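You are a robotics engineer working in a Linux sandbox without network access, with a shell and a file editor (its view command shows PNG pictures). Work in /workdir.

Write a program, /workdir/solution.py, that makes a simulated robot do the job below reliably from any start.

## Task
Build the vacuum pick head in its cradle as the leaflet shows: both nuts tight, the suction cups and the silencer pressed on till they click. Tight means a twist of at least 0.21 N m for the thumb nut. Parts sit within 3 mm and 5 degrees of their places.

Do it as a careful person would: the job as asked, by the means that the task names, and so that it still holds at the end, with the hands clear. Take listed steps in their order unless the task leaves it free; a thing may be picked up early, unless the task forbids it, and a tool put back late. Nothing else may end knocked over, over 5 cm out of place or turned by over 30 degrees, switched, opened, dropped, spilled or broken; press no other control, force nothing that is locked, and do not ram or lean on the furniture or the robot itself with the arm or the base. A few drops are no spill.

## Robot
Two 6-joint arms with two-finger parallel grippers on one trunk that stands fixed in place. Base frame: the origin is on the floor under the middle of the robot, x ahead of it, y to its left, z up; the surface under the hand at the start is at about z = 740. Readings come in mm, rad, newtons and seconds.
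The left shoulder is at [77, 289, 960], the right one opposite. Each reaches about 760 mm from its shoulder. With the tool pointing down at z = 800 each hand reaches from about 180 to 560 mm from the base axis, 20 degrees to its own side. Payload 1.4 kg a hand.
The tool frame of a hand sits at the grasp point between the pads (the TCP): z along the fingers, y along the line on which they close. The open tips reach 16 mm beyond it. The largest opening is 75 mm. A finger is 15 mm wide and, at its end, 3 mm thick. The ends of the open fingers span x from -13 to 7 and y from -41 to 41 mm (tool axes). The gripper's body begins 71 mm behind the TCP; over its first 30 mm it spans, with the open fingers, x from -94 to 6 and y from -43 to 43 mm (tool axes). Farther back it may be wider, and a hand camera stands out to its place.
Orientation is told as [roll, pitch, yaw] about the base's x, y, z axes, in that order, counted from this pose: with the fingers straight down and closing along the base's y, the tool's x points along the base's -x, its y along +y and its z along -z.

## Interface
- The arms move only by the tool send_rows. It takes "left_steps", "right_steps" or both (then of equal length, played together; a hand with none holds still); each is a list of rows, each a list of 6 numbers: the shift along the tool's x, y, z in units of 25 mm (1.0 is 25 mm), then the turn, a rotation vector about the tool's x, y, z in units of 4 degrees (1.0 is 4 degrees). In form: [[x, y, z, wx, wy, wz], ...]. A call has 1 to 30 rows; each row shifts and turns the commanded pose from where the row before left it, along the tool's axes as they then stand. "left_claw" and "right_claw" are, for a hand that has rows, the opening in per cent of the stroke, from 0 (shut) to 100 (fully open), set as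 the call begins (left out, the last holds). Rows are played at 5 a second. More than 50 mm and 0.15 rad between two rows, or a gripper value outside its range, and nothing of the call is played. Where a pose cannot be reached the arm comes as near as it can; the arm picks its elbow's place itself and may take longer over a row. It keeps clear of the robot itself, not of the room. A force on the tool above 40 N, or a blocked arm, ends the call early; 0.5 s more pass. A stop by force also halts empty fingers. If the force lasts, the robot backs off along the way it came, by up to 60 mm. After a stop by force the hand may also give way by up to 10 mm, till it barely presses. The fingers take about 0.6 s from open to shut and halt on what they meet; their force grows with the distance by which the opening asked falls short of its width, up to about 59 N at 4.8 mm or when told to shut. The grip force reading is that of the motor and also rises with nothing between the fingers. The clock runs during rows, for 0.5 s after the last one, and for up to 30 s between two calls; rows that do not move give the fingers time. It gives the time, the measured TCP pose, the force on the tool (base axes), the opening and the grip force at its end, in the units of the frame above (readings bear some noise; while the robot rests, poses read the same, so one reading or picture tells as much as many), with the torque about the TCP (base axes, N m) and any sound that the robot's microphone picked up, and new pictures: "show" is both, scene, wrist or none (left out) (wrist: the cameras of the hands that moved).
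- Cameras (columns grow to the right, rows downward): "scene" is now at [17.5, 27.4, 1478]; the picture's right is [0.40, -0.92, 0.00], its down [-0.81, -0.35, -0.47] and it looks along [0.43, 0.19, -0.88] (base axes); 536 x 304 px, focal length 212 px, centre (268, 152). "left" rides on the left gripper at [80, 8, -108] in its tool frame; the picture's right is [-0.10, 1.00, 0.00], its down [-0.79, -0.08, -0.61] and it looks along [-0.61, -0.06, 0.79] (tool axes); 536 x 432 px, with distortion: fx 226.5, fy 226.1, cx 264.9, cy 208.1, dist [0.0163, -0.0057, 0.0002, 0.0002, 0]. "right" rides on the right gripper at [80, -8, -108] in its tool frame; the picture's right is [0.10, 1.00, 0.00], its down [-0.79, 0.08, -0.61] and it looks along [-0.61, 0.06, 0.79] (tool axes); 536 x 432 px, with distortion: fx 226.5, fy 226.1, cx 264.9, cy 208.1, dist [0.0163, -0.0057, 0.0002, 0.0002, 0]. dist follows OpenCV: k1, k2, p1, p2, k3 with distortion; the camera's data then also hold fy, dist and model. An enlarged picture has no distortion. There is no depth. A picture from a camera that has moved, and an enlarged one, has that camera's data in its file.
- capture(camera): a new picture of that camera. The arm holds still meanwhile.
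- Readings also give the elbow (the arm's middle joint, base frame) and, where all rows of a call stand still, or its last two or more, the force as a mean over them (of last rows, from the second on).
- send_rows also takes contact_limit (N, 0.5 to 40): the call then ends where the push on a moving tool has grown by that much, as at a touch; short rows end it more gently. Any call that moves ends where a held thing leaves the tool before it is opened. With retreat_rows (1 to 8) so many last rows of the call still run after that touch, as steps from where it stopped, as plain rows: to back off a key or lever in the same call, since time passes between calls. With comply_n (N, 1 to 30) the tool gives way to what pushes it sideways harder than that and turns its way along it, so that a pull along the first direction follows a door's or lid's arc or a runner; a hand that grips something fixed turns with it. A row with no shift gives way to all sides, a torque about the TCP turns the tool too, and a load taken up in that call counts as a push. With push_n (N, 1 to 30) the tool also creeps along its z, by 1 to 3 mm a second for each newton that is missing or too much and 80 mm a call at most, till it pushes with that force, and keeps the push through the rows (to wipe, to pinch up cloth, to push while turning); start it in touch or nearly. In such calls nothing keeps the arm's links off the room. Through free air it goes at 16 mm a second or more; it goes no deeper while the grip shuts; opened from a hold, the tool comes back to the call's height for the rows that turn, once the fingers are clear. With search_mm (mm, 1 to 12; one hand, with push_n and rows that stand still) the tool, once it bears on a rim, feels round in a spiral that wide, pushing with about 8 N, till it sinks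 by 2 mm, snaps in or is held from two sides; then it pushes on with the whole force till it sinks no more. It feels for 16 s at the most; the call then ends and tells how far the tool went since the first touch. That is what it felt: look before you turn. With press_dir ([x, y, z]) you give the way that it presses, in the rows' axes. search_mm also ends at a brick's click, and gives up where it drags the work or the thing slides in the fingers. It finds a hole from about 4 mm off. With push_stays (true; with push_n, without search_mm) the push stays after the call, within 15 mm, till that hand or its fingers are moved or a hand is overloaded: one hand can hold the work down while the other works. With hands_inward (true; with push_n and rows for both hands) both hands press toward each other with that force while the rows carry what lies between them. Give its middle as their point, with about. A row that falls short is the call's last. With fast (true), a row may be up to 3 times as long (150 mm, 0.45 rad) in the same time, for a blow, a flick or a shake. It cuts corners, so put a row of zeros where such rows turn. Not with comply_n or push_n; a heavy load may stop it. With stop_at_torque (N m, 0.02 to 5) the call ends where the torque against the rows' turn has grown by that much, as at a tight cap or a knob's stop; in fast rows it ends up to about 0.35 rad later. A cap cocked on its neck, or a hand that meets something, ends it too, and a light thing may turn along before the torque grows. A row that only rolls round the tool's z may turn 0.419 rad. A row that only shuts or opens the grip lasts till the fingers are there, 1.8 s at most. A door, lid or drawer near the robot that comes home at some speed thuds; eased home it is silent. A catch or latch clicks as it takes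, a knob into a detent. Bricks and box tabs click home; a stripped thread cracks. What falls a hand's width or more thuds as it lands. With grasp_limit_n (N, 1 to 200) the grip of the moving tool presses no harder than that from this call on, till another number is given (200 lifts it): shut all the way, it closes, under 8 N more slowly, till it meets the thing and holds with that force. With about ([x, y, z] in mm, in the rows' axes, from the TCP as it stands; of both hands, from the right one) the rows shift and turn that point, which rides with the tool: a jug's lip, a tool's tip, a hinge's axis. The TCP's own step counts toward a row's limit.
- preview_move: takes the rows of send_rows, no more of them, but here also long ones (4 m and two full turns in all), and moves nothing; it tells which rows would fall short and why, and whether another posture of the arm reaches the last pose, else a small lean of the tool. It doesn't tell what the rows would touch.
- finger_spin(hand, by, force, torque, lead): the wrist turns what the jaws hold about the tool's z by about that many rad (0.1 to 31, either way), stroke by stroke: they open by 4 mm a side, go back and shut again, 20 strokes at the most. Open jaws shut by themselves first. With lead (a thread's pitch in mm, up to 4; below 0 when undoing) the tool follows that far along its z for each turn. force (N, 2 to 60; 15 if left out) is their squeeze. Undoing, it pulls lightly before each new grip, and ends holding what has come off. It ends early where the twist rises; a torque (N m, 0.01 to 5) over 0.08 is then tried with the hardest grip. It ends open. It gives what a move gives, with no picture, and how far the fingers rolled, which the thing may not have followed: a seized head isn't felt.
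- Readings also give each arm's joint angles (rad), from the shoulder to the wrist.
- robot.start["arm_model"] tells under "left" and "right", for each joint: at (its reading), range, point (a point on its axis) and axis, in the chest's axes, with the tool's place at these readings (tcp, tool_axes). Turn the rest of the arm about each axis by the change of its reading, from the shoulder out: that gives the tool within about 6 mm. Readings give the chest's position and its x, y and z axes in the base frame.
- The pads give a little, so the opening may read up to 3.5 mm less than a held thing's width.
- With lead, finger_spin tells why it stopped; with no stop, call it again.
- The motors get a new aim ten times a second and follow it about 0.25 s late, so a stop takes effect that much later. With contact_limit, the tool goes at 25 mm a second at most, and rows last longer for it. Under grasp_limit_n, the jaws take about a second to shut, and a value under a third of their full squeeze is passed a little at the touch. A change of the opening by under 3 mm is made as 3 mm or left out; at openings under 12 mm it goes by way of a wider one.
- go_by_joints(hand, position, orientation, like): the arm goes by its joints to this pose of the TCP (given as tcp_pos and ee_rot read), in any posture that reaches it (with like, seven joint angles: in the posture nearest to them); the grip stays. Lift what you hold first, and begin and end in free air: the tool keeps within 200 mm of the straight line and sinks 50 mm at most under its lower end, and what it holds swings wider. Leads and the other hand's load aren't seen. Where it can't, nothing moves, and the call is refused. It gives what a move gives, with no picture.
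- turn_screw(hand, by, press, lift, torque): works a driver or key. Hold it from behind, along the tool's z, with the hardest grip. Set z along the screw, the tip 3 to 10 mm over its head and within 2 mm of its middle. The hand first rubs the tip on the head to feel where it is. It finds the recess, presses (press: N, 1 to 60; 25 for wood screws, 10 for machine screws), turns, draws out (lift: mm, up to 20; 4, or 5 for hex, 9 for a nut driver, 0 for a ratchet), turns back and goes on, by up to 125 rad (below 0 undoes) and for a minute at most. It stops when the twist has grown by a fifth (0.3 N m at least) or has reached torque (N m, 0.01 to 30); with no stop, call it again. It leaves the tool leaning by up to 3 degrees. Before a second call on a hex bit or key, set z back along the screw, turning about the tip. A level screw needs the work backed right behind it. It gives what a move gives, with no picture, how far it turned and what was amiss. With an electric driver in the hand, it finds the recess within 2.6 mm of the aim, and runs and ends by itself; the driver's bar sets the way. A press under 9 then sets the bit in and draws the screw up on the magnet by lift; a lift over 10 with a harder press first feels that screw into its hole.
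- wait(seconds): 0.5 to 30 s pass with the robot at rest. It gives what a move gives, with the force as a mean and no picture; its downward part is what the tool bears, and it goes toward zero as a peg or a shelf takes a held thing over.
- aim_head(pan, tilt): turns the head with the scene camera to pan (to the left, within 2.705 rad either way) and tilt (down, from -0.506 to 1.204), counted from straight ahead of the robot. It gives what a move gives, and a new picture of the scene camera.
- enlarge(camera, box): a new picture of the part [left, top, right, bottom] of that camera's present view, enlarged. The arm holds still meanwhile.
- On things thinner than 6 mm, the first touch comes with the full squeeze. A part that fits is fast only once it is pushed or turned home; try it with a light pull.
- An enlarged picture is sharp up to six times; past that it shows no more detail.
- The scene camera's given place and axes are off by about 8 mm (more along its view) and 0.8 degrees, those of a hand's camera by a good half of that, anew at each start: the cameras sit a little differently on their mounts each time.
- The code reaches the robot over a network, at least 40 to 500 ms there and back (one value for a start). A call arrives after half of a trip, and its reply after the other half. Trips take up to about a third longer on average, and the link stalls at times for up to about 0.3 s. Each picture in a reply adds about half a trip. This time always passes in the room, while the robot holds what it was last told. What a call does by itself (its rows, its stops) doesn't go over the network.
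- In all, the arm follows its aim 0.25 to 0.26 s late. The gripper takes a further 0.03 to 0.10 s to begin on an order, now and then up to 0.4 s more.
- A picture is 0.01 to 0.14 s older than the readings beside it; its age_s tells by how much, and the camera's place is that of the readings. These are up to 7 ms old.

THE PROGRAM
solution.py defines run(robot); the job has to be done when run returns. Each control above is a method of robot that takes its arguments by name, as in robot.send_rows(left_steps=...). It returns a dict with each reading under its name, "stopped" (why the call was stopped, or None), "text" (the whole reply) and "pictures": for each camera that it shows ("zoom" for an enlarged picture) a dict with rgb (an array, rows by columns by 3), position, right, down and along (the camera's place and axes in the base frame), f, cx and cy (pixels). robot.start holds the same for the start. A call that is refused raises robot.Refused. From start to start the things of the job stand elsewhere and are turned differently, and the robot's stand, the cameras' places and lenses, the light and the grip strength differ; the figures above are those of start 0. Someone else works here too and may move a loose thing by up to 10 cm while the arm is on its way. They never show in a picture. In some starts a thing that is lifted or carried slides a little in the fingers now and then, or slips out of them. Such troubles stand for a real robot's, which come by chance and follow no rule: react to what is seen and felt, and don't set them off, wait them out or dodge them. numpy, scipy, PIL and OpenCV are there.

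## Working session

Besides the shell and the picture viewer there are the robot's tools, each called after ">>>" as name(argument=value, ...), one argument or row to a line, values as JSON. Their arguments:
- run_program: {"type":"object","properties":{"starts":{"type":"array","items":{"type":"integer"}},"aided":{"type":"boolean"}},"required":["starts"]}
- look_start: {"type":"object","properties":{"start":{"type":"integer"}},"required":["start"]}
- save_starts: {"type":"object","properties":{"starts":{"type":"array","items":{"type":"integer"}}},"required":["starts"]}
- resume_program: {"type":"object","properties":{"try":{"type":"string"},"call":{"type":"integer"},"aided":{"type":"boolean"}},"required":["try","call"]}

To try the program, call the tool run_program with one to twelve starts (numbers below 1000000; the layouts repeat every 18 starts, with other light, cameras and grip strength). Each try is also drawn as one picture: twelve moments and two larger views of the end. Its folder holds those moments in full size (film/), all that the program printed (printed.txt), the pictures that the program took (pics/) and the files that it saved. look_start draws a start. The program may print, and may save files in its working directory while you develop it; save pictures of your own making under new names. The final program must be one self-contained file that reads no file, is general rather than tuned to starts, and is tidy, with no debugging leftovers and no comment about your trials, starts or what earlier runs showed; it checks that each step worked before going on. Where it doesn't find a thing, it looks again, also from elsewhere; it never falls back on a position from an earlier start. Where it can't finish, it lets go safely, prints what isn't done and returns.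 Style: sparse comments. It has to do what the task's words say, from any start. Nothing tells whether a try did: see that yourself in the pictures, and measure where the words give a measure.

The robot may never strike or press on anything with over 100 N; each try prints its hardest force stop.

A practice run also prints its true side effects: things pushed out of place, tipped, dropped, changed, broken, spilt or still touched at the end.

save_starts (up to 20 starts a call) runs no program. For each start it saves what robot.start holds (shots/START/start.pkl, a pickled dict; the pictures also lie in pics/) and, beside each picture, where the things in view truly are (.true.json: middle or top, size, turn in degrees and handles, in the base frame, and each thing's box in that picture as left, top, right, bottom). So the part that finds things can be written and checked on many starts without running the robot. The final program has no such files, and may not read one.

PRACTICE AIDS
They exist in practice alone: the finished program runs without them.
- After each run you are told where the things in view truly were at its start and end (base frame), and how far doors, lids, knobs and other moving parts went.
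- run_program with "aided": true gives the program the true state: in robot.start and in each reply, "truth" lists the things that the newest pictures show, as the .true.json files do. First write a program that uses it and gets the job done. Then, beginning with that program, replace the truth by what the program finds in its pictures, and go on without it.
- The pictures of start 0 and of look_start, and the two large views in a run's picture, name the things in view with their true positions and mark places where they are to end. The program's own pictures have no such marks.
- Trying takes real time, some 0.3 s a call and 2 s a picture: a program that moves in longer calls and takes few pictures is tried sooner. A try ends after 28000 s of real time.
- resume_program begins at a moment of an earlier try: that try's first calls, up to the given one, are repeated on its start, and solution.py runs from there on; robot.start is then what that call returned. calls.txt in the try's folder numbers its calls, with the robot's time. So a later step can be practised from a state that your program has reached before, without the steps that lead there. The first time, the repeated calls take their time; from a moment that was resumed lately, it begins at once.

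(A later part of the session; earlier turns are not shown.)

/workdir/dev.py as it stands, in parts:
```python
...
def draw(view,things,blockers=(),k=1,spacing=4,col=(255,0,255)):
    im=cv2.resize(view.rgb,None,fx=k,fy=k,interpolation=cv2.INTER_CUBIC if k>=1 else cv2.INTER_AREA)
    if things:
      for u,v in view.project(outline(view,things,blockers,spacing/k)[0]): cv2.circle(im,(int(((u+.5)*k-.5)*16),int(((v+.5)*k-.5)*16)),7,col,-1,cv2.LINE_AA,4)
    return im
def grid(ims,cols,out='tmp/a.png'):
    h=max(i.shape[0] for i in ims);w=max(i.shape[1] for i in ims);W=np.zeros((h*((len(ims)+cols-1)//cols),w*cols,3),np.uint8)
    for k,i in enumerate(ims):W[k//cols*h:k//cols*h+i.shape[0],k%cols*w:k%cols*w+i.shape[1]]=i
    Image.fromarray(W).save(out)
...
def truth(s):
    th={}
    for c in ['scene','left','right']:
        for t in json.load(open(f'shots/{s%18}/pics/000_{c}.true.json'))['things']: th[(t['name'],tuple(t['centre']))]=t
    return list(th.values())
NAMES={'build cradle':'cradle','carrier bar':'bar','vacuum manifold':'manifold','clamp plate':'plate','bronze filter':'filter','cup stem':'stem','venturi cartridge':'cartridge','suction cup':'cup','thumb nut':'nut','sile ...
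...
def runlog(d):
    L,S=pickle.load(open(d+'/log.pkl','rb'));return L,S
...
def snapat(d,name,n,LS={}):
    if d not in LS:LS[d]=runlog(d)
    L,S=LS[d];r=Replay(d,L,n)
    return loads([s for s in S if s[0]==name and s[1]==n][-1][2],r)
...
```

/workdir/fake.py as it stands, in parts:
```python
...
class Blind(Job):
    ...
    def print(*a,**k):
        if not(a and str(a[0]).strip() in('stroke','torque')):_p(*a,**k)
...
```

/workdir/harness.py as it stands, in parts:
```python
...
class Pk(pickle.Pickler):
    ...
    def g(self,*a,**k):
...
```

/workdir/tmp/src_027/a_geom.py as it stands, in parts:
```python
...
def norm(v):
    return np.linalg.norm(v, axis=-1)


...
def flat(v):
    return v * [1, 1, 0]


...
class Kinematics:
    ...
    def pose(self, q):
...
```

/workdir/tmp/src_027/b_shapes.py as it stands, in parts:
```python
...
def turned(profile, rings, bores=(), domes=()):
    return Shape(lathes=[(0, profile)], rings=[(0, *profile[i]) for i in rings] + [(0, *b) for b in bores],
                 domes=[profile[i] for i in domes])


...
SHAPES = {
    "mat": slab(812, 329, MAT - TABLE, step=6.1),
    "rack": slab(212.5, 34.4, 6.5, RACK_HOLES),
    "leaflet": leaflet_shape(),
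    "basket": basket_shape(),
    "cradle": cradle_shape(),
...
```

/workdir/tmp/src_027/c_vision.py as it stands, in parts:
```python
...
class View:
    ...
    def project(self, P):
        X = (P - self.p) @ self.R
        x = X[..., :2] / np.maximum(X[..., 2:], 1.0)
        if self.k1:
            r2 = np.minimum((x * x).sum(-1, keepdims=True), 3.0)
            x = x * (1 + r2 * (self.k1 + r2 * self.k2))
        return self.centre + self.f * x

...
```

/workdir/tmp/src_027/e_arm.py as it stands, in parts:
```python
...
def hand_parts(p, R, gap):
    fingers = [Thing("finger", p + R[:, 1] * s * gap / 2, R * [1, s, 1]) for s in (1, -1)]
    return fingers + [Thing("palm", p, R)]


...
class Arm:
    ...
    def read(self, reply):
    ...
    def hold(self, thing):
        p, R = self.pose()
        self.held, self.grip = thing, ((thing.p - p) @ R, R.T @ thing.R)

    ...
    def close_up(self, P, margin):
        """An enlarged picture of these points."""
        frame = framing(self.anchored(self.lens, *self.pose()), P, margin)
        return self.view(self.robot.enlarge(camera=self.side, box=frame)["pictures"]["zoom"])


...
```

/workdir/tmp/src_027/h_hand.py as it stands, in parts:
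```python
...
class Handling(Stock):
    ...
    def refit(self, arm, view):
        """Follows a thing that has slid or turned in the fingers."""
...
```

View /workdir/tmp/a.png

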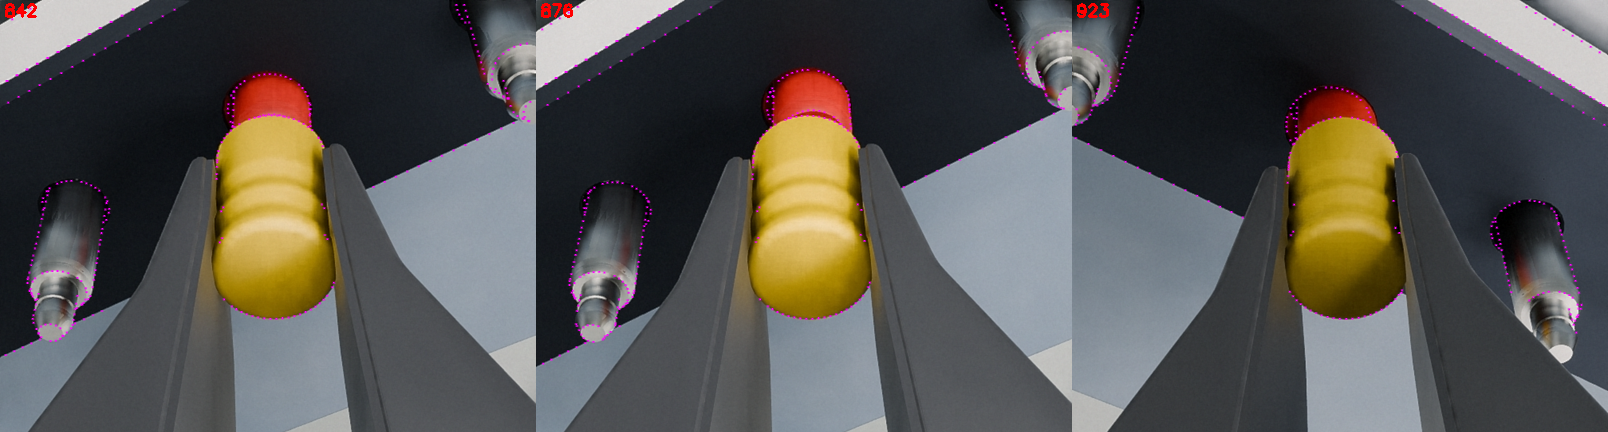

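```bash
cd /workdir && export OMP_NUM_THREADS=1 && cat > t79.py <<'EOF'
from dev import *
import re
Z={'stem':821,'cartridge':810,'silencer':838,'cup':849,'nut':824,'filter':792}
E={}
for d in sorted(glob.glob('runs/027*')):
    L,S=runlog(d);T=open(d+'/printed.txt').read();cr=np.array([t['centre'] for t in truth(int(d.split('start')[1])) if 'cradle' in t['name']][0])
    prev=None
    for m in re.finditer(r'^ *(\d+)-(\d+) (sight|work) +-> \S+ off (\S+) (?:tilt|F) (\S+)(?: grip (\S+) (\S+))?',T,re.M):
        if m[3]=='work' and prev and prev[3]=='sight':
            n=int(prev[1]);j,(arm,g,*_),_=snapat(d,'sight',n);o=np.array(eval(prev[4]))
            if g.kind in Z and o[2]>9:
                off=flat(j.built[0].p-cr)
                tt=[t for t in L[n][2].get('truth') or [] if NAMES.get(t['name'])==g.kind and norm(flat(t['centre']+off-g.p))<15]
                if tt:E.setdefault(g.kind,[]).append((d[-3:],n,o[2]-(tt[0]['centre'][2]-Z[g.kind]),tt[0]['tilt'],arm.way.pitch,prev[6],prev[7]))
        prev=m
for k,v in E.items():
    e=np.array([x[2] for x in v]);print(k,len(v),e.mean().round(1),e.std().round(1),'tilt',np.mean([x[3] for x in v]).round(1))
for x in E['silencer']:print(*map(short,x))
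EOF
python t79.py; grep -n '"silencer"' -A2 src/b_shapes.py; grep -n "^def turned" -A22 src/b_shapes.py; grep -n "^def best_fit" -B14 -A18 src/c_vision.py
```

```text
filter 25 -15.9 1.1 tilt 7.8
stem 49 -0.6 0.6 tilt 0.6
cartridge 14 -0.9 0.7 tilt 0.9
nut 28 -0.4 0.7 tilt 0.4
silencer 22 -2.1 1.7 tilt 2.9
cup 61 -0.8 0.6 tilt 0.4
100 737 -4.70 6 0 [-1.5,-0.0,26.1] [-5.0,-0.5]
100 749 -5.20 6 0 [-1.6,-0.1,26.0] [-4.6,-0.2]
100 759 -4.60 5 0 [-1.6,-0.1,26.0] [-4.6,-0.2]
101 951 -2.80 6 0 [-2.1,-0.2,25.9] [-4.4,0.0]
101 962 -2.10 3 0 [-1.6,-0.1,24.8] [-2.9,0.8]
102 745 -0.30 0 20 [5.0,-0.2,23.0] [-20.3,0.5]
103 840 -3.60 5 0 [-1.7,-0.2,26.9] [-4.7,-0.1]
103 859 -4.30 5 0 [-1.7,-0.2,26.9] [-4.5,-0.1]
103 874 -4.40 4 0 [-1.7,-0.2,26.9] [-4.5,-0.0]
103 921 -1.00 2 0 [-0.0,-0.0,25.6] [-1.1,-0.0]
106 686 -1.00 0 0 [-1.7,-0.2,25.2] [-1.0,0.5]
106 692 0.00 0 0 [-1.2,-0.0,23.9] [0.5,0.4]
t90 677 -0.30 1 20 [5.4,-0.1,22.0] [-20.6,0.3]
t90 693 0.30 2 20 [5.4,-0.1,21.8] [-20.4,0.2]
t90 701 0.10 1 20 [5.4,-0.1,21.9] [-20.5,0.2]
t94 653 -1.20 1 20 [5.1,-0.1,22.1] [-20.6,0.2]
t95 1123 -2.40 4 0 [-1.1,-0.2,26.6] [-3.2,0.6]
t95 1136 -1.80 3 0 [-0.9,-0.2,26.0] [-2.9,0.9]
t95 1149 -1.90 2 0 [-0.9,-0.2,26.0] [-2.9,0.8]
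t95 1158 -1.60 3 0 [-0.8,-0.1,25.9] [-3.0,1.0]
t96 753 -2.70 3 0 [-1.4,-0.3,24.9] [-3.5,-0.1]
t97 786 -1.00 1 -20 [-6.2,0.1,24.0] [19.2,0.1]
182:    "silencer": turned([(8, 0), (8, 12.7), (7.4, 14.7), (8, 16.7), (8, 19), (7.4, 21), (8, 23), (7.93, 25.35), (7.1, 26)], (0,),
183-                       [(3.1, 0)], (7,)),
184-    "cup": turned([(7.35, 0), (7.35, 11.1), (9.8, 12.9), (6.8, 15.5), (9.8, 18), (6.8, 21), (10, 24.05), (9.37, 24.4)],
--
195:SMALL = {"filter": 4, "stem": 4, "cartridge": 1, "nut": 2, "silencer": 1, "cup": 4}
196-
197-
101:def turned(profile, rings, bores=(), domes=()):
102-    return Shape(lathes=[(0, profile)], rings=[(0, *profile[i]) for i in rings] + [(0, *b) for b in bores],
103-                 domes=[profile[i] for i in domes])
104-
105-
106-def slab(length, width, height, holes=(), rims=(1,), step=2.07):
107-    v = box((-length / 2, -width / 2, 0), (length / 2, width / 2, height))
108-    return Shape([v], box_lines(v), (), [(x, r, z * height) for x, r in holes for z in rims], holes, step)
109-
110-
111-def bored(centre, port, stud):
112-    return [(0, centre)] + [(x, port) for x in PORTS] + [(x, stud) for x in STUDS]
113-
114-
115-def manifold_shape(height=24.0, chamfer=1.0):
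116-    v, holes = box((-135, -22, 0), (135, 22, height)), bored(10.3, 8.3, 4.5)
117-    mouths = [(x, r, height) for x, r in holes]
118-    rings = [(x, r - chamfer, z - chamfer) for x, r, z in mouths[:5]] + mouths[5:]
119-    return Shape([v], box_lines(v), (), rings, holes, faint=mouths[:5])
120-
121-
122-def cradle_shape(length=149.7, width=44.7, base=9.7, inner=100.3, outer=145.6, half=25.5, pocket=16.0, end=136.0,
123-                 floor=30.0, top=35.7):
198-        if view in freedom.members:
199-            member.move(-shift, Q.T, freedom.centre + shift)
200-        else:
201-            member.move(shift, Q, freedom.centre)
202-    if view not in freedom.members:
203-        freedom.centre = freedom.centre + shift
204-    return score[best]
205-
206-
207-def fit_of(view, thing, blockers):
208-    P, T, _ = outline(view, [thing], blockers, 2)
209-    return view.edginess(*normals(view, P, T), 0.3 * view.scale(thing.p)).sum() / (len(P) + 8) if len(P) else 0.0
210-
211-
212:def best_fit(view, thing, blockers, freedom_of, searches, step=1.0):
213-    """Fits a copy of the thing after each of ever wider searches (ranges, reach), and returns the best copy."""
214-    blockers, twins = [b for b in blockers if b is not thing], []
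215-    for k, (ranges, reach) in enumerate(searches):
216-        twin = thing.copy()
217-        free = freedom_of(twin)
218-        snap(view, [twin], blockers, free, np.zeros(6) + ranges, step)
219-        fit = refine([view], [twin], blockers, [free], reach, 5) + fit_of(view, twin, blockers)
220-        twins.append(((fit - 0.015 * k) * twin.seen ** 0.5, twin))
221-    return max(twins, key=lambda f: f[0])[1]
```

```bash
cd /workdir && grep -l fitshape t6*.py t7*.py; cat t69.py | head -40; sed -n 1,100p src/b_shapes.py | grep -n "dome" -B3 -A6 | sed -n 1,70p
```

```text
t63.py
t69.py
from dev import *
V=[];_v=Arm.view
def view(s,p):V.append(_v(s,p));return V[-1]
Arm.view=view
def mani(x):
    v=box((-135,-x[3],0),(135,x[3],24));H=bored(9.25,7.25,4.5)
    return Shape([v],box_lines(v),(),[(a,r+x[0],24-x[1]) for a,r in H[:5]]+[(a,r+x[2],24) for a,r in H[:5]]+[(a,r,24) for a,r in H[5:]],[(a,r+x[2]) for a,r in H])
def stem(x):return turned([(5.8,0),(7,1.2),(7,x[6]),(5,x[6]),(5,x[0]),(x[1],x[2]),(2.9,x[2]),(x[3],x[4]),(x[5],49)],(0,1,2,5,8),(),(4,7))
def cart(x):return turned([(7.8,0),(9,1.2),(9,x[6]),(6,x[6]),(6,x[0]),(x[1],x[2]),(2.9,x[2]),(x[3],x[4]),(x[5],47)],(0,1,2,5,8),(),(4,7))
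cases=[];looks={'stem':[],'cartridge':[]}
for d in sorted(glob.glob('runs/025*')):
    L,S=runlog(d)
    for nm,n,_ in S:
        if nm not in('check','look'):continue
        j,a,k=snapat(d,nm,n);arm,th=a[:2]
        if th.kind not in looks or arm.held is not None:continue
        if nm=='look':
            if j.look(*a):looks[th.kind].append(([V[-1]],[th],hand_parts(*arm.pose(),arm.gap),[loose(th,rise=1.)]))
            continue
        j.check(*a[:3],(0,2));t=a[2].copy();W=[w for w in j.work_seen if w.kind in('manifold','stem','cartridge','bar')]+[t];v=V[-1]
        cases.append(([v],W,hand_parts(*arm.pose(),arm.gap),[Freedom([v],t.p,[2,2,2,.003,.003,.005]),on_plane(W[0],.5,.003)]+[Freedom([w],w.p+5*UP,[.15,.15,FIXED,.012,.012,FIXED]) for w in W[2:]]))
print(len(cases),[len(v) for v in looks.values()])
xm=[0,.8,.8,22];xs=[39,4.2,40,3,46.3,1.75,10.5];xc=[37,5.2,38,3,44.3,1.75,21.5]
SHAPES['stem']=stem(xs);SHAPES['cartridge']=cart(xc)
for it in range(2):
    xm=fitshape('manifold',mani,xm,cases,2,.5)
    xs=fitshape('stem',stem,xs,cases+looks['stem'],2,.5)
    xc=fitshape('cartridge',cart,xc,[c for c in cases if c[1][-1].kind=='cartridge']+looks['cartridge'],2,.5)
39-class Shape:
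40-    """Convex solids and turned profiles (x, [(r, z), ...]), with the lines and rings that show on them."""
41-
42:    def __init__(self, solids=(), lines=(), lathes=(), rings=(), bores=(), step=2.07, fine=0.83, domes=(), faint=()):
43-        self.solids, self.bores = [np.array(v, float) for v in solids], np.reshape(bores, (-1, 2))
44-        self.planes = [np.unique(ConvexHull(v).equations.round(6), axis=0) for v in self.solids]
45-        self.lathes = [(x, np.array(p, float)) for x, p in lathes]
46-        marks = [along(a, b, step) for a, b in lines] + [around(*ring, fine) for ring in rings]
47-        self.marks = [np.vstack([np.zeros((0, 3))] + [m[k] for m in marks]) for k in (0, 1)]
48:        self.domes, self.faint = [around(0, *dome, fine) for dome in domes], [around(*ring, fine) for ring in faint]
49-        self.cones = np.array([(x, *a, *b) for x, p in self.lathes for a, b in chain(p) if b[1] > a[1]]).reshape(-1, 5)
50-        flanks = [np.hstack(along(c[:3], c[[0, 3, 4]], fine * 0.7)) for c in self.cones]
51-        self.flanks = np.vstack([np.zeros((0, 6))] + flanks)
52-        self.corners = np.vstack(self.solids + [around(x, r, z, 4)[0] for x, p in self.lathes for r, z in p])
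53-        self.lo, self.hi = self.corners.min(0), self.corners.max(0)
54-
--
57-        x, r, z, _, dr, dz = self.flanks.T
58-        c = (r + dr * (eye[2] - z) / dz) / (np.hypot(eye[0] - x, eye[1]) + 1e-9)
59-        P, T = map(list, zip(self.marks, *self.faint * close))
60:        for rim, pieces in self.domes:   # a rounded rim shows on its far side only
61-            P.append(rim)
62-            T.append(pieces * ((flat(rim) * (eye - rim)).sum(1, keepdims=True) < 0))
63-        for side in (1, -1):
64-            a = np.arctan2(eye[1], eye[0] - x) + side * np.arccos(np.clip(c, -1, 1))
65-            P.append(np.c_[x + r * np.cos(a), r * np.sin(a), z])
66-            T.append(np.c_[dr * np.cos(a), dr * np.sin(a), dz] * (np.abs(c) < 0.97)[:, None])
```

```bash
cd /workdir && export OMP_NUM_THREADS=1 && cat > t80.py <<'EOF'
from dev import *
ims=[]
for s,n in(('103',840),('100',737),('101',951),('106',692)):
    d='runs/027_start'+s;j,(arm,g,*_),_=snapat(d,'sight',n);v=arm.close_up(g.p,5);t=arm.held;c=v.project(t.middle).astype(int)*3
    a=draw(v,[t],hand_parts(*arm.pose(),arm.gap),3,9);ims.append(a[max(c[1]-340,0):c[1]+360,c[0]-200:c[0]+200])
grid(ims,4)
EOF
python t80.py
```

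```text
(no output)
```

View /workdir/tmp/a.png

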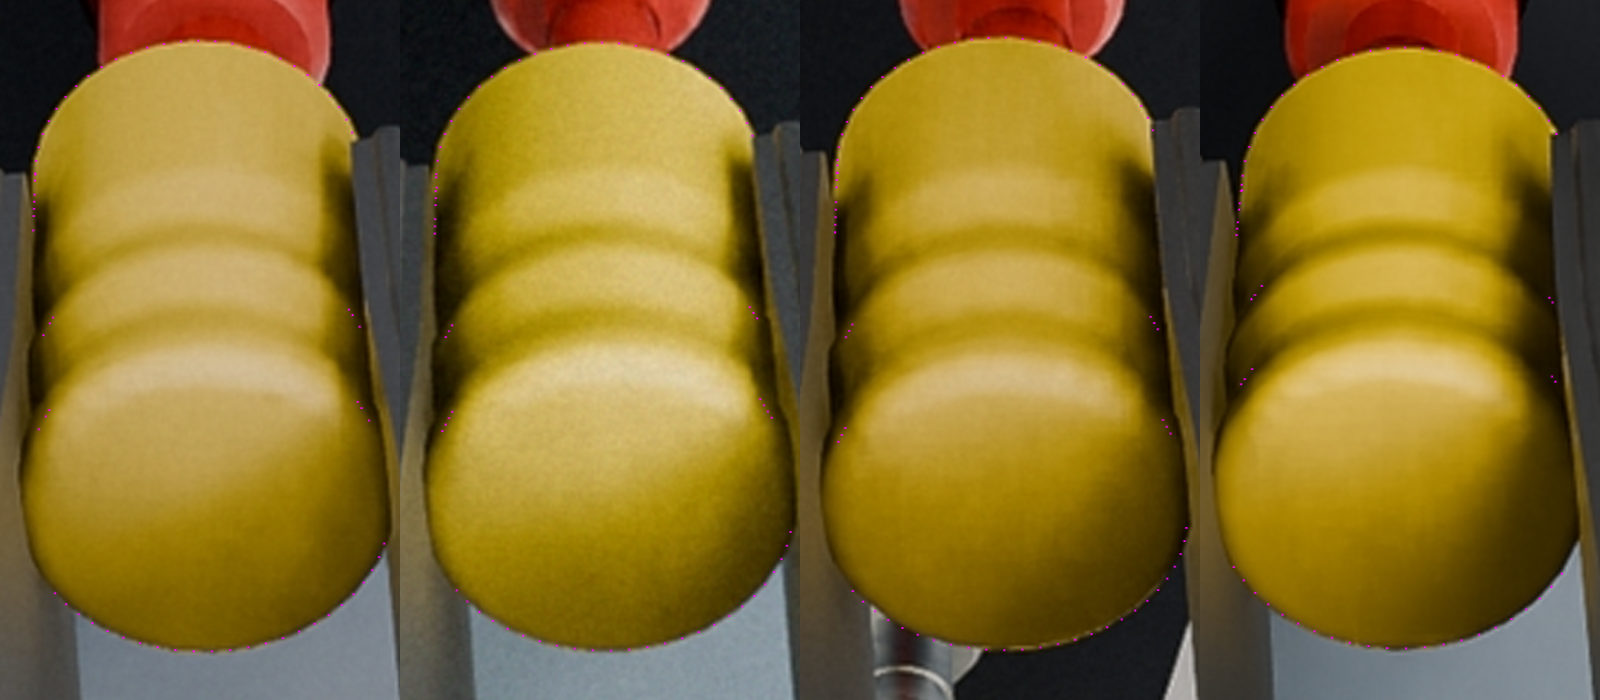

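```bash
cd /workdir && export OMP_NUM_THREADS=1 && cat > t81.py <<'EOF'
from dev import *
models={'old':SHAPES['silencer'],'plain':turned([(8,0),(7.93,25.35),(7.1,26)],(0,),[(3.1,0)],(1,)),
 'waist':turned([(8,0),(8,10),(7.7,18),(7.93,25.35),(7.1,26)],(0,),[(3.1,0)],(3,)),
 'thin':turned([(7.95,0),(7.9,10),(7.6,18),(7.85,25.4),(7.1,26)],(0,),[(3.1,0)],(3,))}
rows=[]
for d in sorted(glob.glob('runs/02[57]*')):
    L,S=runlog(d)
    for nm,n,_ in S:
        if nm!='inspect':continue
        o=[]
        for k,m in models.items():
            SHAPES['silencer']=m;j,(arm,),_=snapat(d,nm,n)
            if arm.held.kind!='silencer':break
            g0=arm.grip;v=arm.close_up(arm.held.corners,8)
            for _ in range(4):j.refit(arm,v);arm.hold(arm.held)
            o.append([*(arm.grip[0]-g0[0])[::2],(arm.grip[1][0,2]-g0[1][0,2])*57,arm.held.match])
        if o:rows.append(o);print(d[-3:],n,arm.way.pitch,'|'.join(' '.join(f'{x:5.1f}' for x in r[:3]) for r in o))
r=np.array(rows);print(r.mean(0),r.std(0))
EOF
python t81.py
```

```text
t73 1122 20  -0.1  -0.2  -0.3| -0.0  -0.4   0.4| -0.1  -0.4   0.3|  0.2  -0.8   0.9
t74 998 0   0.2  -0.2  -0.7|  0.2  -0.2  -0.7|  0.7  -1.2   0.5| -0.1   0.8  -2.3
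t74 1001 0  -0.4   0.8  -1.0| -0.0   0.0   0.1|  0.5  -1.1   1.4|  0.8  -1.7   1.7
t74 1020 0  -2.2   2.3  -2.3| -0.9  -0.3   0.8| -1.0   0.0   0.5| -1.2   0.5  -0.6
t75 1037 0  -1.2   3.2  -3.7|  0.3  -0.1   0.1|  0.2   0.1  -0.1|  0.6  -0.4  -0.0
t75 1040 0  -0.5   1.0  -0.9| -0.1   0.1   0.2| -0.1   0.1   0.2|  0.3  -0.6   0.4
t75 1061 10  -1.0   1.2  -3.9| -0.3  -0.9   0.9| -0.4  -0.7   0.4|  0.2  -1.8   2.0
t80 948 0  -1.0   2.7  -3.3|  0.0   0.4  -0.7|  0.2   0.1  -0.3|  0.3   0.0  -0.7
t81 1077 20   0.3  -1.5   1.9|  0.2  -1.1   0.5|  0.2  -1.0   0.3|  0.5  -1.9   1.9
t83 1350 0   0.1   0.4  -1.5|  0.3   0.0  -1.1|  0.8  -1.2   0.3|  1.4  -2.1   0.9
t83 1353 0  -0.2   0.4  -0.3|  0.0  -0.2   0.4|  0.5  -1.2   1.6|  1.1  -2.1   2.1
t83 1368 10  -0.3  -1.4   2.5| -0.7  -0.6   0.9| -0.7  -0.6   0.7| -0.3  -1.2   1.5
t89 941 -20   0.2  -0.2  -0.1|  0.6  -0.9   0.3|  0.7  -1.1   0.4|  1.4  -2.2   0.7
100 732 0  -0.5   2.5  -4.4|  0.5   0.3  -1.6|  0.3   0.7  -2.2|  0.8  -0.2  -1.4
101 928 0  -1.3   0.7  -1.6| -0.8  -0.5  -0.2| -0.7  -0.8   0.2| -0.1  -1.9   1.2
101 931 0  -0.4   0.8  -1.0|  0.2  -0.4   0.5|  0.3  -0.7   1.0|  1.1  -2.2   2.4
101 946 0  -2.2   3.1  -4.9| -0.8   0.0  -0.5| -0.9   0.2  -0.8| -0.6  -0.0  -0.9
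102 740 20  -0.4  -1.0   1.9| -0.5  -0.7   0.7| -0.5  -0.7   0.5| -0.2  -1.2   1.5
103 807 0   0.2   0.9  -1.3|  0.4   0.3  -0.5|  0.6   0.0  -0.1|  1.3  -1.4   1.2
103 810 0  -0.1   0.3  -0.3|  0.0  -0.0   0.1|  0.2  -0.3   0.5|  1.0  -1.9   2.0
103 829 0  -1.2   3.8  -4.7| -0.0   1.1  -1.3| -0.0   1.1  -1.3|  0.6  -0.1  -0.4
103 887 0  -0.2   0.3   0.0|  0.4  -1.1   1.8|  0.3  -1.0   1.8|  0.7  -1.6   2.0
103 913 0  -1.4   3.5  -4.0| -0.1   0.4  -0.4| -0.2   0.7  -0.6|  0.3  -0.3   0.0
106 681 0  -2.5   1.7  -2.5| -1.5  -0.7   0.3| -1.3  -1.2   0.8| -0.8  -2.1   1.3
t90 665 20  -0.3  -1.2  -0.3| -0.3  -1.4   0.3| -0.3  -1.3  -0.0| -0.1  -2.0   1.4
t94 645 20  -1.4  -1.5  -0.6| -1.4  -1.7   0.5| -1.4  -1.7   0.4| -1.2  -2.1   1.0
t95 1091 20  -0.9  -0.4  -1.1| -0.8  -0.6  -0.6| -0.8  -0.5  -0.6| -0.6  -0.9  -0.4
t95 1094 20  -0.0  -0.0   0.0|  0.0  -0.2   0.7|  0.0  -0.2   0.7|  0.2  -0.6   0.9
t95 1111 0  -1.8   1.3  -1.6| -1.2   0.1  -0.1| -1.3   0.2  -0.3| -0.5  -1.2   0.7
t96 727 0  -2.0   2.0  -2.1| -1.5   0.9  -0.5| -1.5   0.9  -0.6| -0.7  -0.7   0.9
t96 730 0  -0.7   1.3  -1.3| -0.3   0.5  -0.4| -0.3   0.5  -0.4|  0.5  -0.9   1.0
t96 746 0  -0.8   0.1  -1.2| -0.5  -0.4  -0.5| -0.4  -0.8  -0.0| -0.1  -1.0  -0.1
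t97 780 -20  -0.1   1.0  -0.4| -0.9   2.6  -1.3|  0.0   0.9  -0.3|  0.6  -0.0  -0.2
[[-0.726  0.831 -1.364  0.981]
 [-0.284 -0.173 -0.017  0.997]
 [-0.188 -0.368  0.149  0.994]
 [ 0.221 -1.083  0.681  0.991]] [[0.763 1.435 1.802 0.017]
 [0.584 0.782 0.729 0.009]
 [0.641 0.74  0.778 0.01 ]
 [0.7   0.852 1.111 0.011]]
```

```bash
cd /workdir && wc src/*.py && cat mk.sh && cat ed.py && cat exp.py && cat fk.sh
```

```text
    99    483   3483 src/a_geom.py
   234   1628  10807 src/b_shapes.py
   221   1376  10143 src/c_vision.py
   381   2559  19052 src/d_find.py
   283   1657  13180 src/e_arm.py
   166   1096   8601 src/f_bench.py
   154    901   7951 src/g_find.py
   308   2274  16819 src/h_hand.py
   434   2943  22660 src/i_job.py
  2280  14917 112696 total
cat /workdir/src/*.py /workdir/harness.py /workdir/${1:-exp.py} > /workdir/solution.py; python -m py_compile /workdir/solution.py
import re
def sub(f,a,b):
    f=[x for x in __import__('glob').glob('/workdir/src/*.py') if x.split('/')[-1][0]==f][0] if len(f)==1 else f
    s=open(f).read();assert s.count(a)==1,(f,a,s.count(a));open(f,'w').write(s.replace(a,b))
def fn(f,name,new):
    """replace def name (method or function) by new text"""
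    f=[x for x in __import__('glob').glob('/workdir/src/*.py') if x.split('/')[-1][0]==f][0] if len(f)==1 else f
    s=open(f).read();m=list(re.finditer(r'^( *)def '+name+r'\(.*\n(?:(?:\1 +.*)?\n)*',s,re.M));assert len(m)==1,(name,len(m));m=m[0]
    body=m.group(0);tail=body[len(body.rstrip('\n')):]
    open(f,'w').write(s[:m.start()]+(new.strip('\n')+tail if new.strip() else '')+s[m.end():])
class Abort(Exception):pass
class Dev(Job):
    fails=0
    def recover(s,g):
        s.fails+=1
        if s.fails>8 or now()>1900:raise Abort()
        return Job.recover(s,g)
def run(robot):
    traces();harness(robot,lambda r:Dev(r).build())
export OMP_NUM_THREADS=1; (timeout 560 python fake.py $1 > tmp/f1.txt 2>&1 &  timeout 560 python fake.py $2 > tmp/f2.txt 2>&1; wait); cat tmp/f1.txt tmp/f2.txt | grep -v "stroke\|torque" | sed -E 's/ [LR]-?[0-3]?0\([0-3]\)//g; s/ >\[[-0-9,]*\]\([0-2]\)/ >/g'
```

```bash
cd /workdir && cat src/a_geom.py src/b_shapes.py
```

```text
"""Builds the vacuum pick head in its cradle. Lengths are in mm, angles in rad."""
from contextlib import suppress
from itertools import islice

import cv2
import numpy as np
from scipy.linalg import block_diag
from scipy.spatial import ConvexHull
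from scipy.spatial.transform import Rotation

EX, EY, UP = np.eye(3)
DOWNWARD = np.diag([-1.0, 1.0, -1.0])
DEG = np.pi / 180


# ---------------------------------------------------------------- geometry

def norm(v):
    return np.linalg.norm(v, axis=-1)


def unit(v):
    return v / (norm(v)[..., None] + 1e-12)


def turn(w):
    return Rotation.from_rotvec(w).as_matrix()


def about(axis, angle):
    return turn(np.multiply.outer(angle, axis))


def turn_of(R):
    return Rotation.from_matrix(R).as_rotvec()


def swing(a, b):
    """The shortest rotation that takes direction a to direction b."""
    w = np.cross(a, b)
    return turn(unit(w) * np.arctan2(norm(w), np.dot(a, b)))


def angle_between(a, b):
    return np.arctan2(norm(np.cross(a, b)), np.sum(a * b, -1))


def heading(v):
    return np.arctan2(v[..., 1], v[..., 0])


def flat(v):
    return v * [1, 1, 0]


def lattice(*axes):
    return np.stack(np.meshgrid(*axes, indexing="ij"), -1).reshape(-1, len(axes))


class Kinematics:
    """Closed-form kinematics of one arm, for arrays of poses; the right arm mirrors the left."""
    BASE = np.array([60.0, 300.0, 960.0])
    WRIST = np.array([-44.0, 0.0, -166.3])
    REST = np.array([[1.0, 0, 0], [0, 0, -1], [0, 1, 0]])
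    SHOULDER, UPPER, FORE, KINK, LINK = 20.0, 264.0, 252.24, -0.2402, 74.0
    JOINTS = [0, 1, 3, 4, 5, 6]

    def __init__(self, side, ranges):
        self.mirror = np.array([1.0, 1.0 if side == "left" else -1.0, 1.0])
        self.base = self.BASE * self.mirror
        self.low, self.high = np.array(ranges)[self.JOINTS].T

    def joints(self, p, R):
        p, R = p * self.mirror, R * np.outer(self.mirror, self.mirror)
        w = p + R @ self.WRIST - self.BASE
        q1 = -heading(w)
        A = about(UP, q1) @ R @ self.REST.T
        pitch = np.arctan2(A[..., 2, 1], -A[..., 0, 1]) + np.pi / 2
        r = norm(flat(w)) - self.SHOULDER - self.LINK * np.sin(pitch)
        z = w[..., 2] - self.LINK * np.cos(pitch)
        c = (r * r + z * z - self.UPPER ** 2 - self.FORE ** 2) / (2 * self.UPPER * self.FORE)
        bend = np.arccos(np.clip(c, -1, 0.99))
        q2 = np.arctan2(r, z) - np.arctan2(self.FORE * np.sin(bend), self.UPPER + self.FORE * np.cos(bend))
        q3 = bend - self.KINK
        return np.stack([q1, q2, q3, pitch - q2 - q3, np.arccos(np.clip(A[..., 1, 1], -1, 1)),
                         np.arctan2(-A[..., 1, 0], A[..., 1, 2])], -1)

    def pose(self, q):
        q1, q2, q3, q4, q5, q6 = np.moveaxis(q, -1, 0)
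        links = ((self.UPPER, q2), (self.FORE, q2 + q3 + self.KINK), (self.LINK, q2 + q3 + q4))
        r = self.SHOULDER + sum(length * np.sin(a) for length, a in links)
        z = sum(length * np.cos(a) for length, a in links)
        R = about(UP, -q1) @ about(EY, q2 + q3 + q4) @ about(EX, -q5) @ about(EY, q6) @ self.REST
        p = self.BASE + np.stack([r * np.cos(q1), -r * np.sin(q1), z], -1) - R @ self.WRIST
        return p * self.mirror, R * np.outer(self.mirror, self.mirror)

    def margin(self, q, bend=0.2):
        """How far a posture is from the joint limits and from an elbow stretched to this bend."""
        return np.minimum(np.minimum(q - self.low, self.high - q).min(-1), (q[..., 2] + self.KINK - bend) / 2)


# ---------------------------------------------------------------- shapes

TABLE, MAT = 740.0, 746.0
PORTS, STUDS = (-76.0, -38.0, 38.0, 76.0), (-118.0, 118.0)
RACK_HOLES = [(-86, 7.5), (-43, 7.5), (0, 7.5), (43, 7.5), (86, 9.7)]


def box(lo, hi):
    return lattice(*zip(lo, hi)).astype(float)


def box_lines(v):
    return [(v[i], v[i + k]) for i in range(8) for k in (1, 2, 4) if not i & k]


def chain(points):
    return list(zip(points, points[1:]))


def loop(points, z):
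    return chain([(x, y, z) for x, y in points + points[:1]])


def along(a, b, step):
    a, b = np.array(a, float), np.array(b, float)
    n = max(1, round(norm(b - a) / step))
    return a + (np.arange(n)[:, None] + 0.5) / n * (b - a), np.tile((b - a) / n, (n, 1))


def around(x, r, z, step):
    n = max(12, round(2 * np.pi * r / step))
    a = np.arange(n) * 2 * np.pi / n
    out = np.c_[np.cos(a), np.sin(a), 0 * a]
    return r * out + [x, 0, z], np.cross(UP, out) * 2 * np.pi * r / n


class Shape:
    """Convex solids and turned profiles (x, [(r, z), ...]), with the lines and rings that show on them."""

    def __init__(self, solids=(), lines=(), lathes=(), rings=(), bores=(), step=2.07, fine=0.83, domes=(), faint=()):
        self.solids, self.bores = [np.array(v, float) for v in solids], np.reshape(bores, (-1, 2))
        self.planes = [np.unique(ConvexHull(v).equations.round(6), axis=0) for v in self.solids]
        self.lathes = [(x, np.array(p, float)) for x, p in lathes]
        marks = [along(a, b, step) for a, b in lines] + [around(*ring, fine) for ring in rings]
        self.marks = [np.vstack([np.zeros((0, 3))] + [m[k] for m in marks]) for k in (0, 1)]
        self.domes, self.faint = [around(0, *dome, fine) for dome in domes], [around(*ring, fine) for ring in faint]
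        self.cones = np.array([(x, *a, *b) for x, p in self.lathes for a, b in chain(p) if b[1] > a[1]]).reshape(-1, 5)
        flanks = [np.hstack(along(c[:3], c[[0, 3, 4]], fine * 0.7)) for c in self.cones]
        self.flanks = np.vstack([np.zeros((0, 6))] + flanks)
        self.corners = np.vstack(self.solids + [around(x, r, z, 4)[0] for x, p in self.lathes for r, z in p])
        self.lo, self.hi = self.corners.min(0), self.corners.max(0)

    def edges(self, eye, close=True):
        """Points of the outline as seen from the eye, and the piece of outline that each stands for."""
        x, r, z, _, dr, dz = self.flanks.T
        c = (r + dr * (eye[2] - z) / dz) / (np.hypot(eye[0] - x, eye[1]) + 1e-9)
        P, T = map(list, zip(self.marks, *self.faint * close))
        for rim, pieces in self.domes:   # a rounded rim shows on its far side only
            P.append(rim)
            T.append(pieces * ((flat(rim) * (eye - rim)).sum(1, keepdims=True) < 0))
        for side in (1, -1):
            a = np.arctan2(eye[1], eye[0] - x) + side * np.arccos(np.clip(c, -1, 1))
            P.append(np.c_[x + r * np.cos(a), r * np.sin(a), z])
            T.append(np.c_[dr * np.cos(a), dr * np.sin(a), dz] * (np.abs(c) < 0.97)[:, None])
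        return np.vstack(P), np.vstack(T)

    def hides(self, P, eye):
        far = norm(eye - P)
        D = (eye - P) / far[:, None] + 1e-9
        a, b = (self.lo - P) / D, (self.hi - P) / D
        i = np.flatnonzero(np.minimum(np.maximum(a, b).min(1), far) > np.maximum(np.minimum(a, b).max(1), 0.3))
        hidden = np.zeros(len(P), bool)
        P, D = P[i], D[i]
        for planes in self.planes:
            rate = D @ planes[:, :3].T
            t = -(P @ planes[:, :3].T + planes[:, 3] + 0.1) / rate
            t = np.array([np.where(rate < 0, t, 0.6).max(1), np.where(rate > 0, t, 1e9).min(1)])
            x, y, _ = np.moveaxis(P + t[..., None] * D, -1, 0)[..., None]
            hidden[i] |= (t[1] > t[0]) & ~(np.hypot(x - self.bores[:, 0], y) < self.bores[:, 1]).all(0).any(1)
        if len(self.cones):
            x, r0, z0, r1, z1 = self.cones.T
            (px, py, pz), (dx, dy, dz) = P.T[:, :, None], D.T[:, :, None]
            a, b, k = (z0 - pz) / dz, (z1 - pz) / dz, (r1 - r0) / (z1 - z0)
            t0, t1 = np.maximum(np.minimum(a, b), 0.3), np.maximum(a, b)
            r, dr, px = r0 - 0.05 + k * (pz - z0), k * dz, px - x
            A, B, C = dx * dx + dy * dy - dr * dr, px * dx + py * dy - r * dr, px * px + py * py - r * r
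            for t in (t0, t1, np.clip(-B / A, t0, t1)):
                hidden[i] |= ((t1 > t0) & (A * t * t + 2 * B * t + C < 0)).any(1)
        return hidden

    def distance(self, P):
        d = [(P @ planes[:, :3].T + planes[:, 3]).max(-1) for planes in self.planes]
        for x, r0, z0, r1, z1 in self.cones:
            side = np.hypot(P[..., 0] - x, P[..., 1]) - max(r0, r1)
            d.append(np.maximum(side, np.maximum(z0 - P[..., 2], P[..., 2] - z1)))
        return np.min(d, 0)


def turned(profile, rings, bores=(), domes=()):
    return Shape(lathes=[(0, profile)], rings=[(0, *profile[i]) for i in rings] + [(0, *b) for b in bores],
                 domes=[profile[i] for i in domes])


def slab(length, width, height, holes=(), rims=(1,), step=2.07):
    v = box((-length / 2, -width / 2, 0), (length / 2, width / 2, height))
    return Shape([v], box_lines(v), (), [(x, r, z * height) for x, r in holes for z in rims], holes, step)


def bored(centre, port, stud):
    return [(0, centre)] + [(x, port) for x in PORTS] + [(x, stud) for x in STUDS]


def manifold_shape(height=24.0, chamfer=1.0):
    v, holes = box((-135, -22, 0), (135, 22, height)), bored(10.3, 8.3, 4.5)
    mouths = [(x, r, height) for x, r in holes]
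    rings = [(x, r - chamfer, z - chamfer) for x, r, z in mouths[:5]] + mouths[5:]
    return Shape([v], box_lines(v), (), rings, holes, faint=mouths[:5])


def cradle_shape(length=149.7, width=44.7, base=9.7, inner=100.3, outer=145.6, half=25.5, pocket=16.0, end=136.0,
                 floor=30.0, top=35.7):
    solids = [box((-length, -width, 0), (length, width, base))]
    lines = box_lines(solids[0])
    for s in (1, -1):
        a, b, e = s * inner, s * outer, s * end
        solids += [box((a, -half, 1), (b, half, floor)), box((e, -half, 1), (b, half, top)),
                   box((a, -half, 1), (b, -pocket, top)), box((a, pocket, 1), (b, half, top))]
        block = [(a, -half), (b, -half), (b, half), (a, half)]
        hollow = [(a, pocket), (e, pocket), (e, -pocket), (a, -pocket)]
        lines += loop(block + hollow, top) + loop(block, 10.2) + loop(hollow, floor)
        lines += [((x, y, base), (x, y, top)) for x, y in block]
    return Shape(solids, lines)


def bar_shape(length=134.7, half=14.7, under=14.3, top=21.7, boss=24.7, foot=5.7, stud=3.9, crown=2.7, chamfer=1.5):
    v = box((-length, -half, under), (length, half, top))
    studs = [(x, [(stud, top), (stud, 72 - chamfer), (crown, 72)]) for x in STUDS]
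    rings = [(0, boss, 0.3), (0, boss, foot)] + [(x, *ring) for x in STUDS for ring in ((stud, 22), (crown, 72))]
    return Shape([v], box_lines(v), studs + [(0, [(boss, 0), (boss, foot)])], rings)


def leaflet_shape(half=212.0, back=150.0, height=260.0):
    face = [(-half, 0, 0), (half, 0, 0), (half, back, height), (-half, back, height)]
    return Shape([face + [(-half, 190, 0), (half, 190, 0)]], chain(face + face[:1]), step=6.1)


def basket_shape(x=161.0, y=127.0, height=57.5):
    lines = []
    for z in (0, height):
        for s in (1, -1):
            lines += [((20 - x, s * y, z), (x - 20, s * y, z)), ((s * x, 20 - y, z), (s * x, y - 20, z))]
    return Shape([box((-x, -y, 0), (x, y, height))], lines, step=6.1)


def finger_shape():
    """The finger on the +y side, shut."""
    end = [(x, y, 16) for x in (6.0, -5.2) for y in (0, 2.9)]
    knee = [(x, y, -10) for x in (7.4, -26.5) for y in (0, 6.8)]
    root = [(x, y, -35) for x in (7.4, -55) for y in (0, 24)]
    slide = [(x, y, z) for x in (7.4, -94) for y in (0, 33) for z in (-47, -72)]
    lines = [(end[1], knee[1]), (end[2], knee[2]), (end[0], knee[0]), (end[0], end[2]), (end[0], (6.0, 2.1, 16))]
    return Shape([end + knee, knee + root, root + slide], lines, step=0.43)


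SHAPES = {
    "mat": slab(812, 329, MAT - TABLE, step=6.1),
    "rack": slab(212.5, 34.4, 6.5, RACK_HOLES),
    "leaflet": leaflet_shape(),
    "basket": basket_shape(),
    "cradle": cradle_shape(),
    "bar": bar_shape(),
    "manifold": manifold_shape(),
    "plate": slab(270, 44, 8, bored(6.5, 5.6, 4.5), (0, 1)),
    "filter": turned([(5.8, 0), (7, 1.2), (7, 8.8), (5.8, 10)], (0, 1, 2, 3)),
    "stem": turned([(5.8, 0), (7, 1.2), (7, 10.5), (5, 10.5), (5, 38.7), (4.3, 40), (2.9, 40), (3, 46.5), (1.8, 49)],
                   (0, 1, 2, 5, 8), (), (4, 7)),
    "cartridge": turned([(7.8, 0), (9, 1.2), (9, 21), (6, 21), (6, 36.8), (5.1, 38), (2.9, 38), (3, 44.5), (1.8, 47)],
                        (0, 1, 2, 5, 8), (), (4, 7)),
    "nut": turned([(9, 0), (9, 4.8), (14.8, 4.8), (14.8, 16)], (0, 1, 2, 3), [(4.2, 0), (4.2, 16)]),
    "silencer": turned([(8, 0), (8, 12.7), (7.4, 14.7), (8, 16.7), (8, 19), (7.4, 21), (8, 23), (7.93, 25.35), (7.1, 26)], (0,),
                       [(3.1, 0)], (7,)),
    "cup": turned([(7.35, 0), (7.35, 11.1), (9.8, 12.9), (6.8, 15.5), (9.8, 18), (6.8, 21), (10, 24.05), (9.37, 24.4)],
                  (0, 2, 4, 6, 7), [(3.1, 0)]),
    "finger": finger_shape(),
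    "palm": Shape([box((-96, -52, -105), (8, 52, -50)), box((-105, -60, -200), (17, 60, -105))]),
    "camera": Shape([[(x, y, z) for x, z in ((72, -110), (96, -93), (116, -118), (92, -135)) for y in (-26, 26)],
                     box((0, -16, -122), (80, 16, -106))]),
    "limb": turned([(42, -35), (42, 295)], ()),
    "wrist": turned([(48, -40), (48, 120)], ()),
    "stand": Shape([box((-200, -525, 790), (163, 500, 857))] + [box((10, y - 50, 857), (110, y + 50, 950)) for y in (-300, 300)]),
}
LONG = ("cradle", "bar", "manifold", "plate")
SMALL = {"filter": 4, "stem": 4, "cartridge": 1, "nut": 2, "silencer": 1, "cup": 4}


class Thing:
    def __init__(self, kind, p, R=np.eye(3)):
        self.kind, self.shape, self.p, self.R = kind, SHAPES[kind], np.array(p, float), R
        self.match = 0.0
        self.seen = 0.0

    def world(self, P):
        return np.asarray(P) @ self.R.T + self.p

    def local(self, P):
        return (P - self.p) @ self.R

    def move(self, shift, rotation, centre):
        self.p, self.R = centre + rotation @ (self.p - centre) + shift, rotation @ self.R

    def copy(self):
        return Thing(self.kind, self.p, self.R)

    @property
    def axis(self):
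        return self.R[:, 2]

    @property
    def upright(self):
        return self.R[2, 2] > 0.97

    @property
    def corners(self):
        return self.world(self.shape.corners)

    @property
    def height(self):
        return self.shape.hi[2]

    @property
    def middle(self):
        return self.p + self.axis * self.height / 2
```

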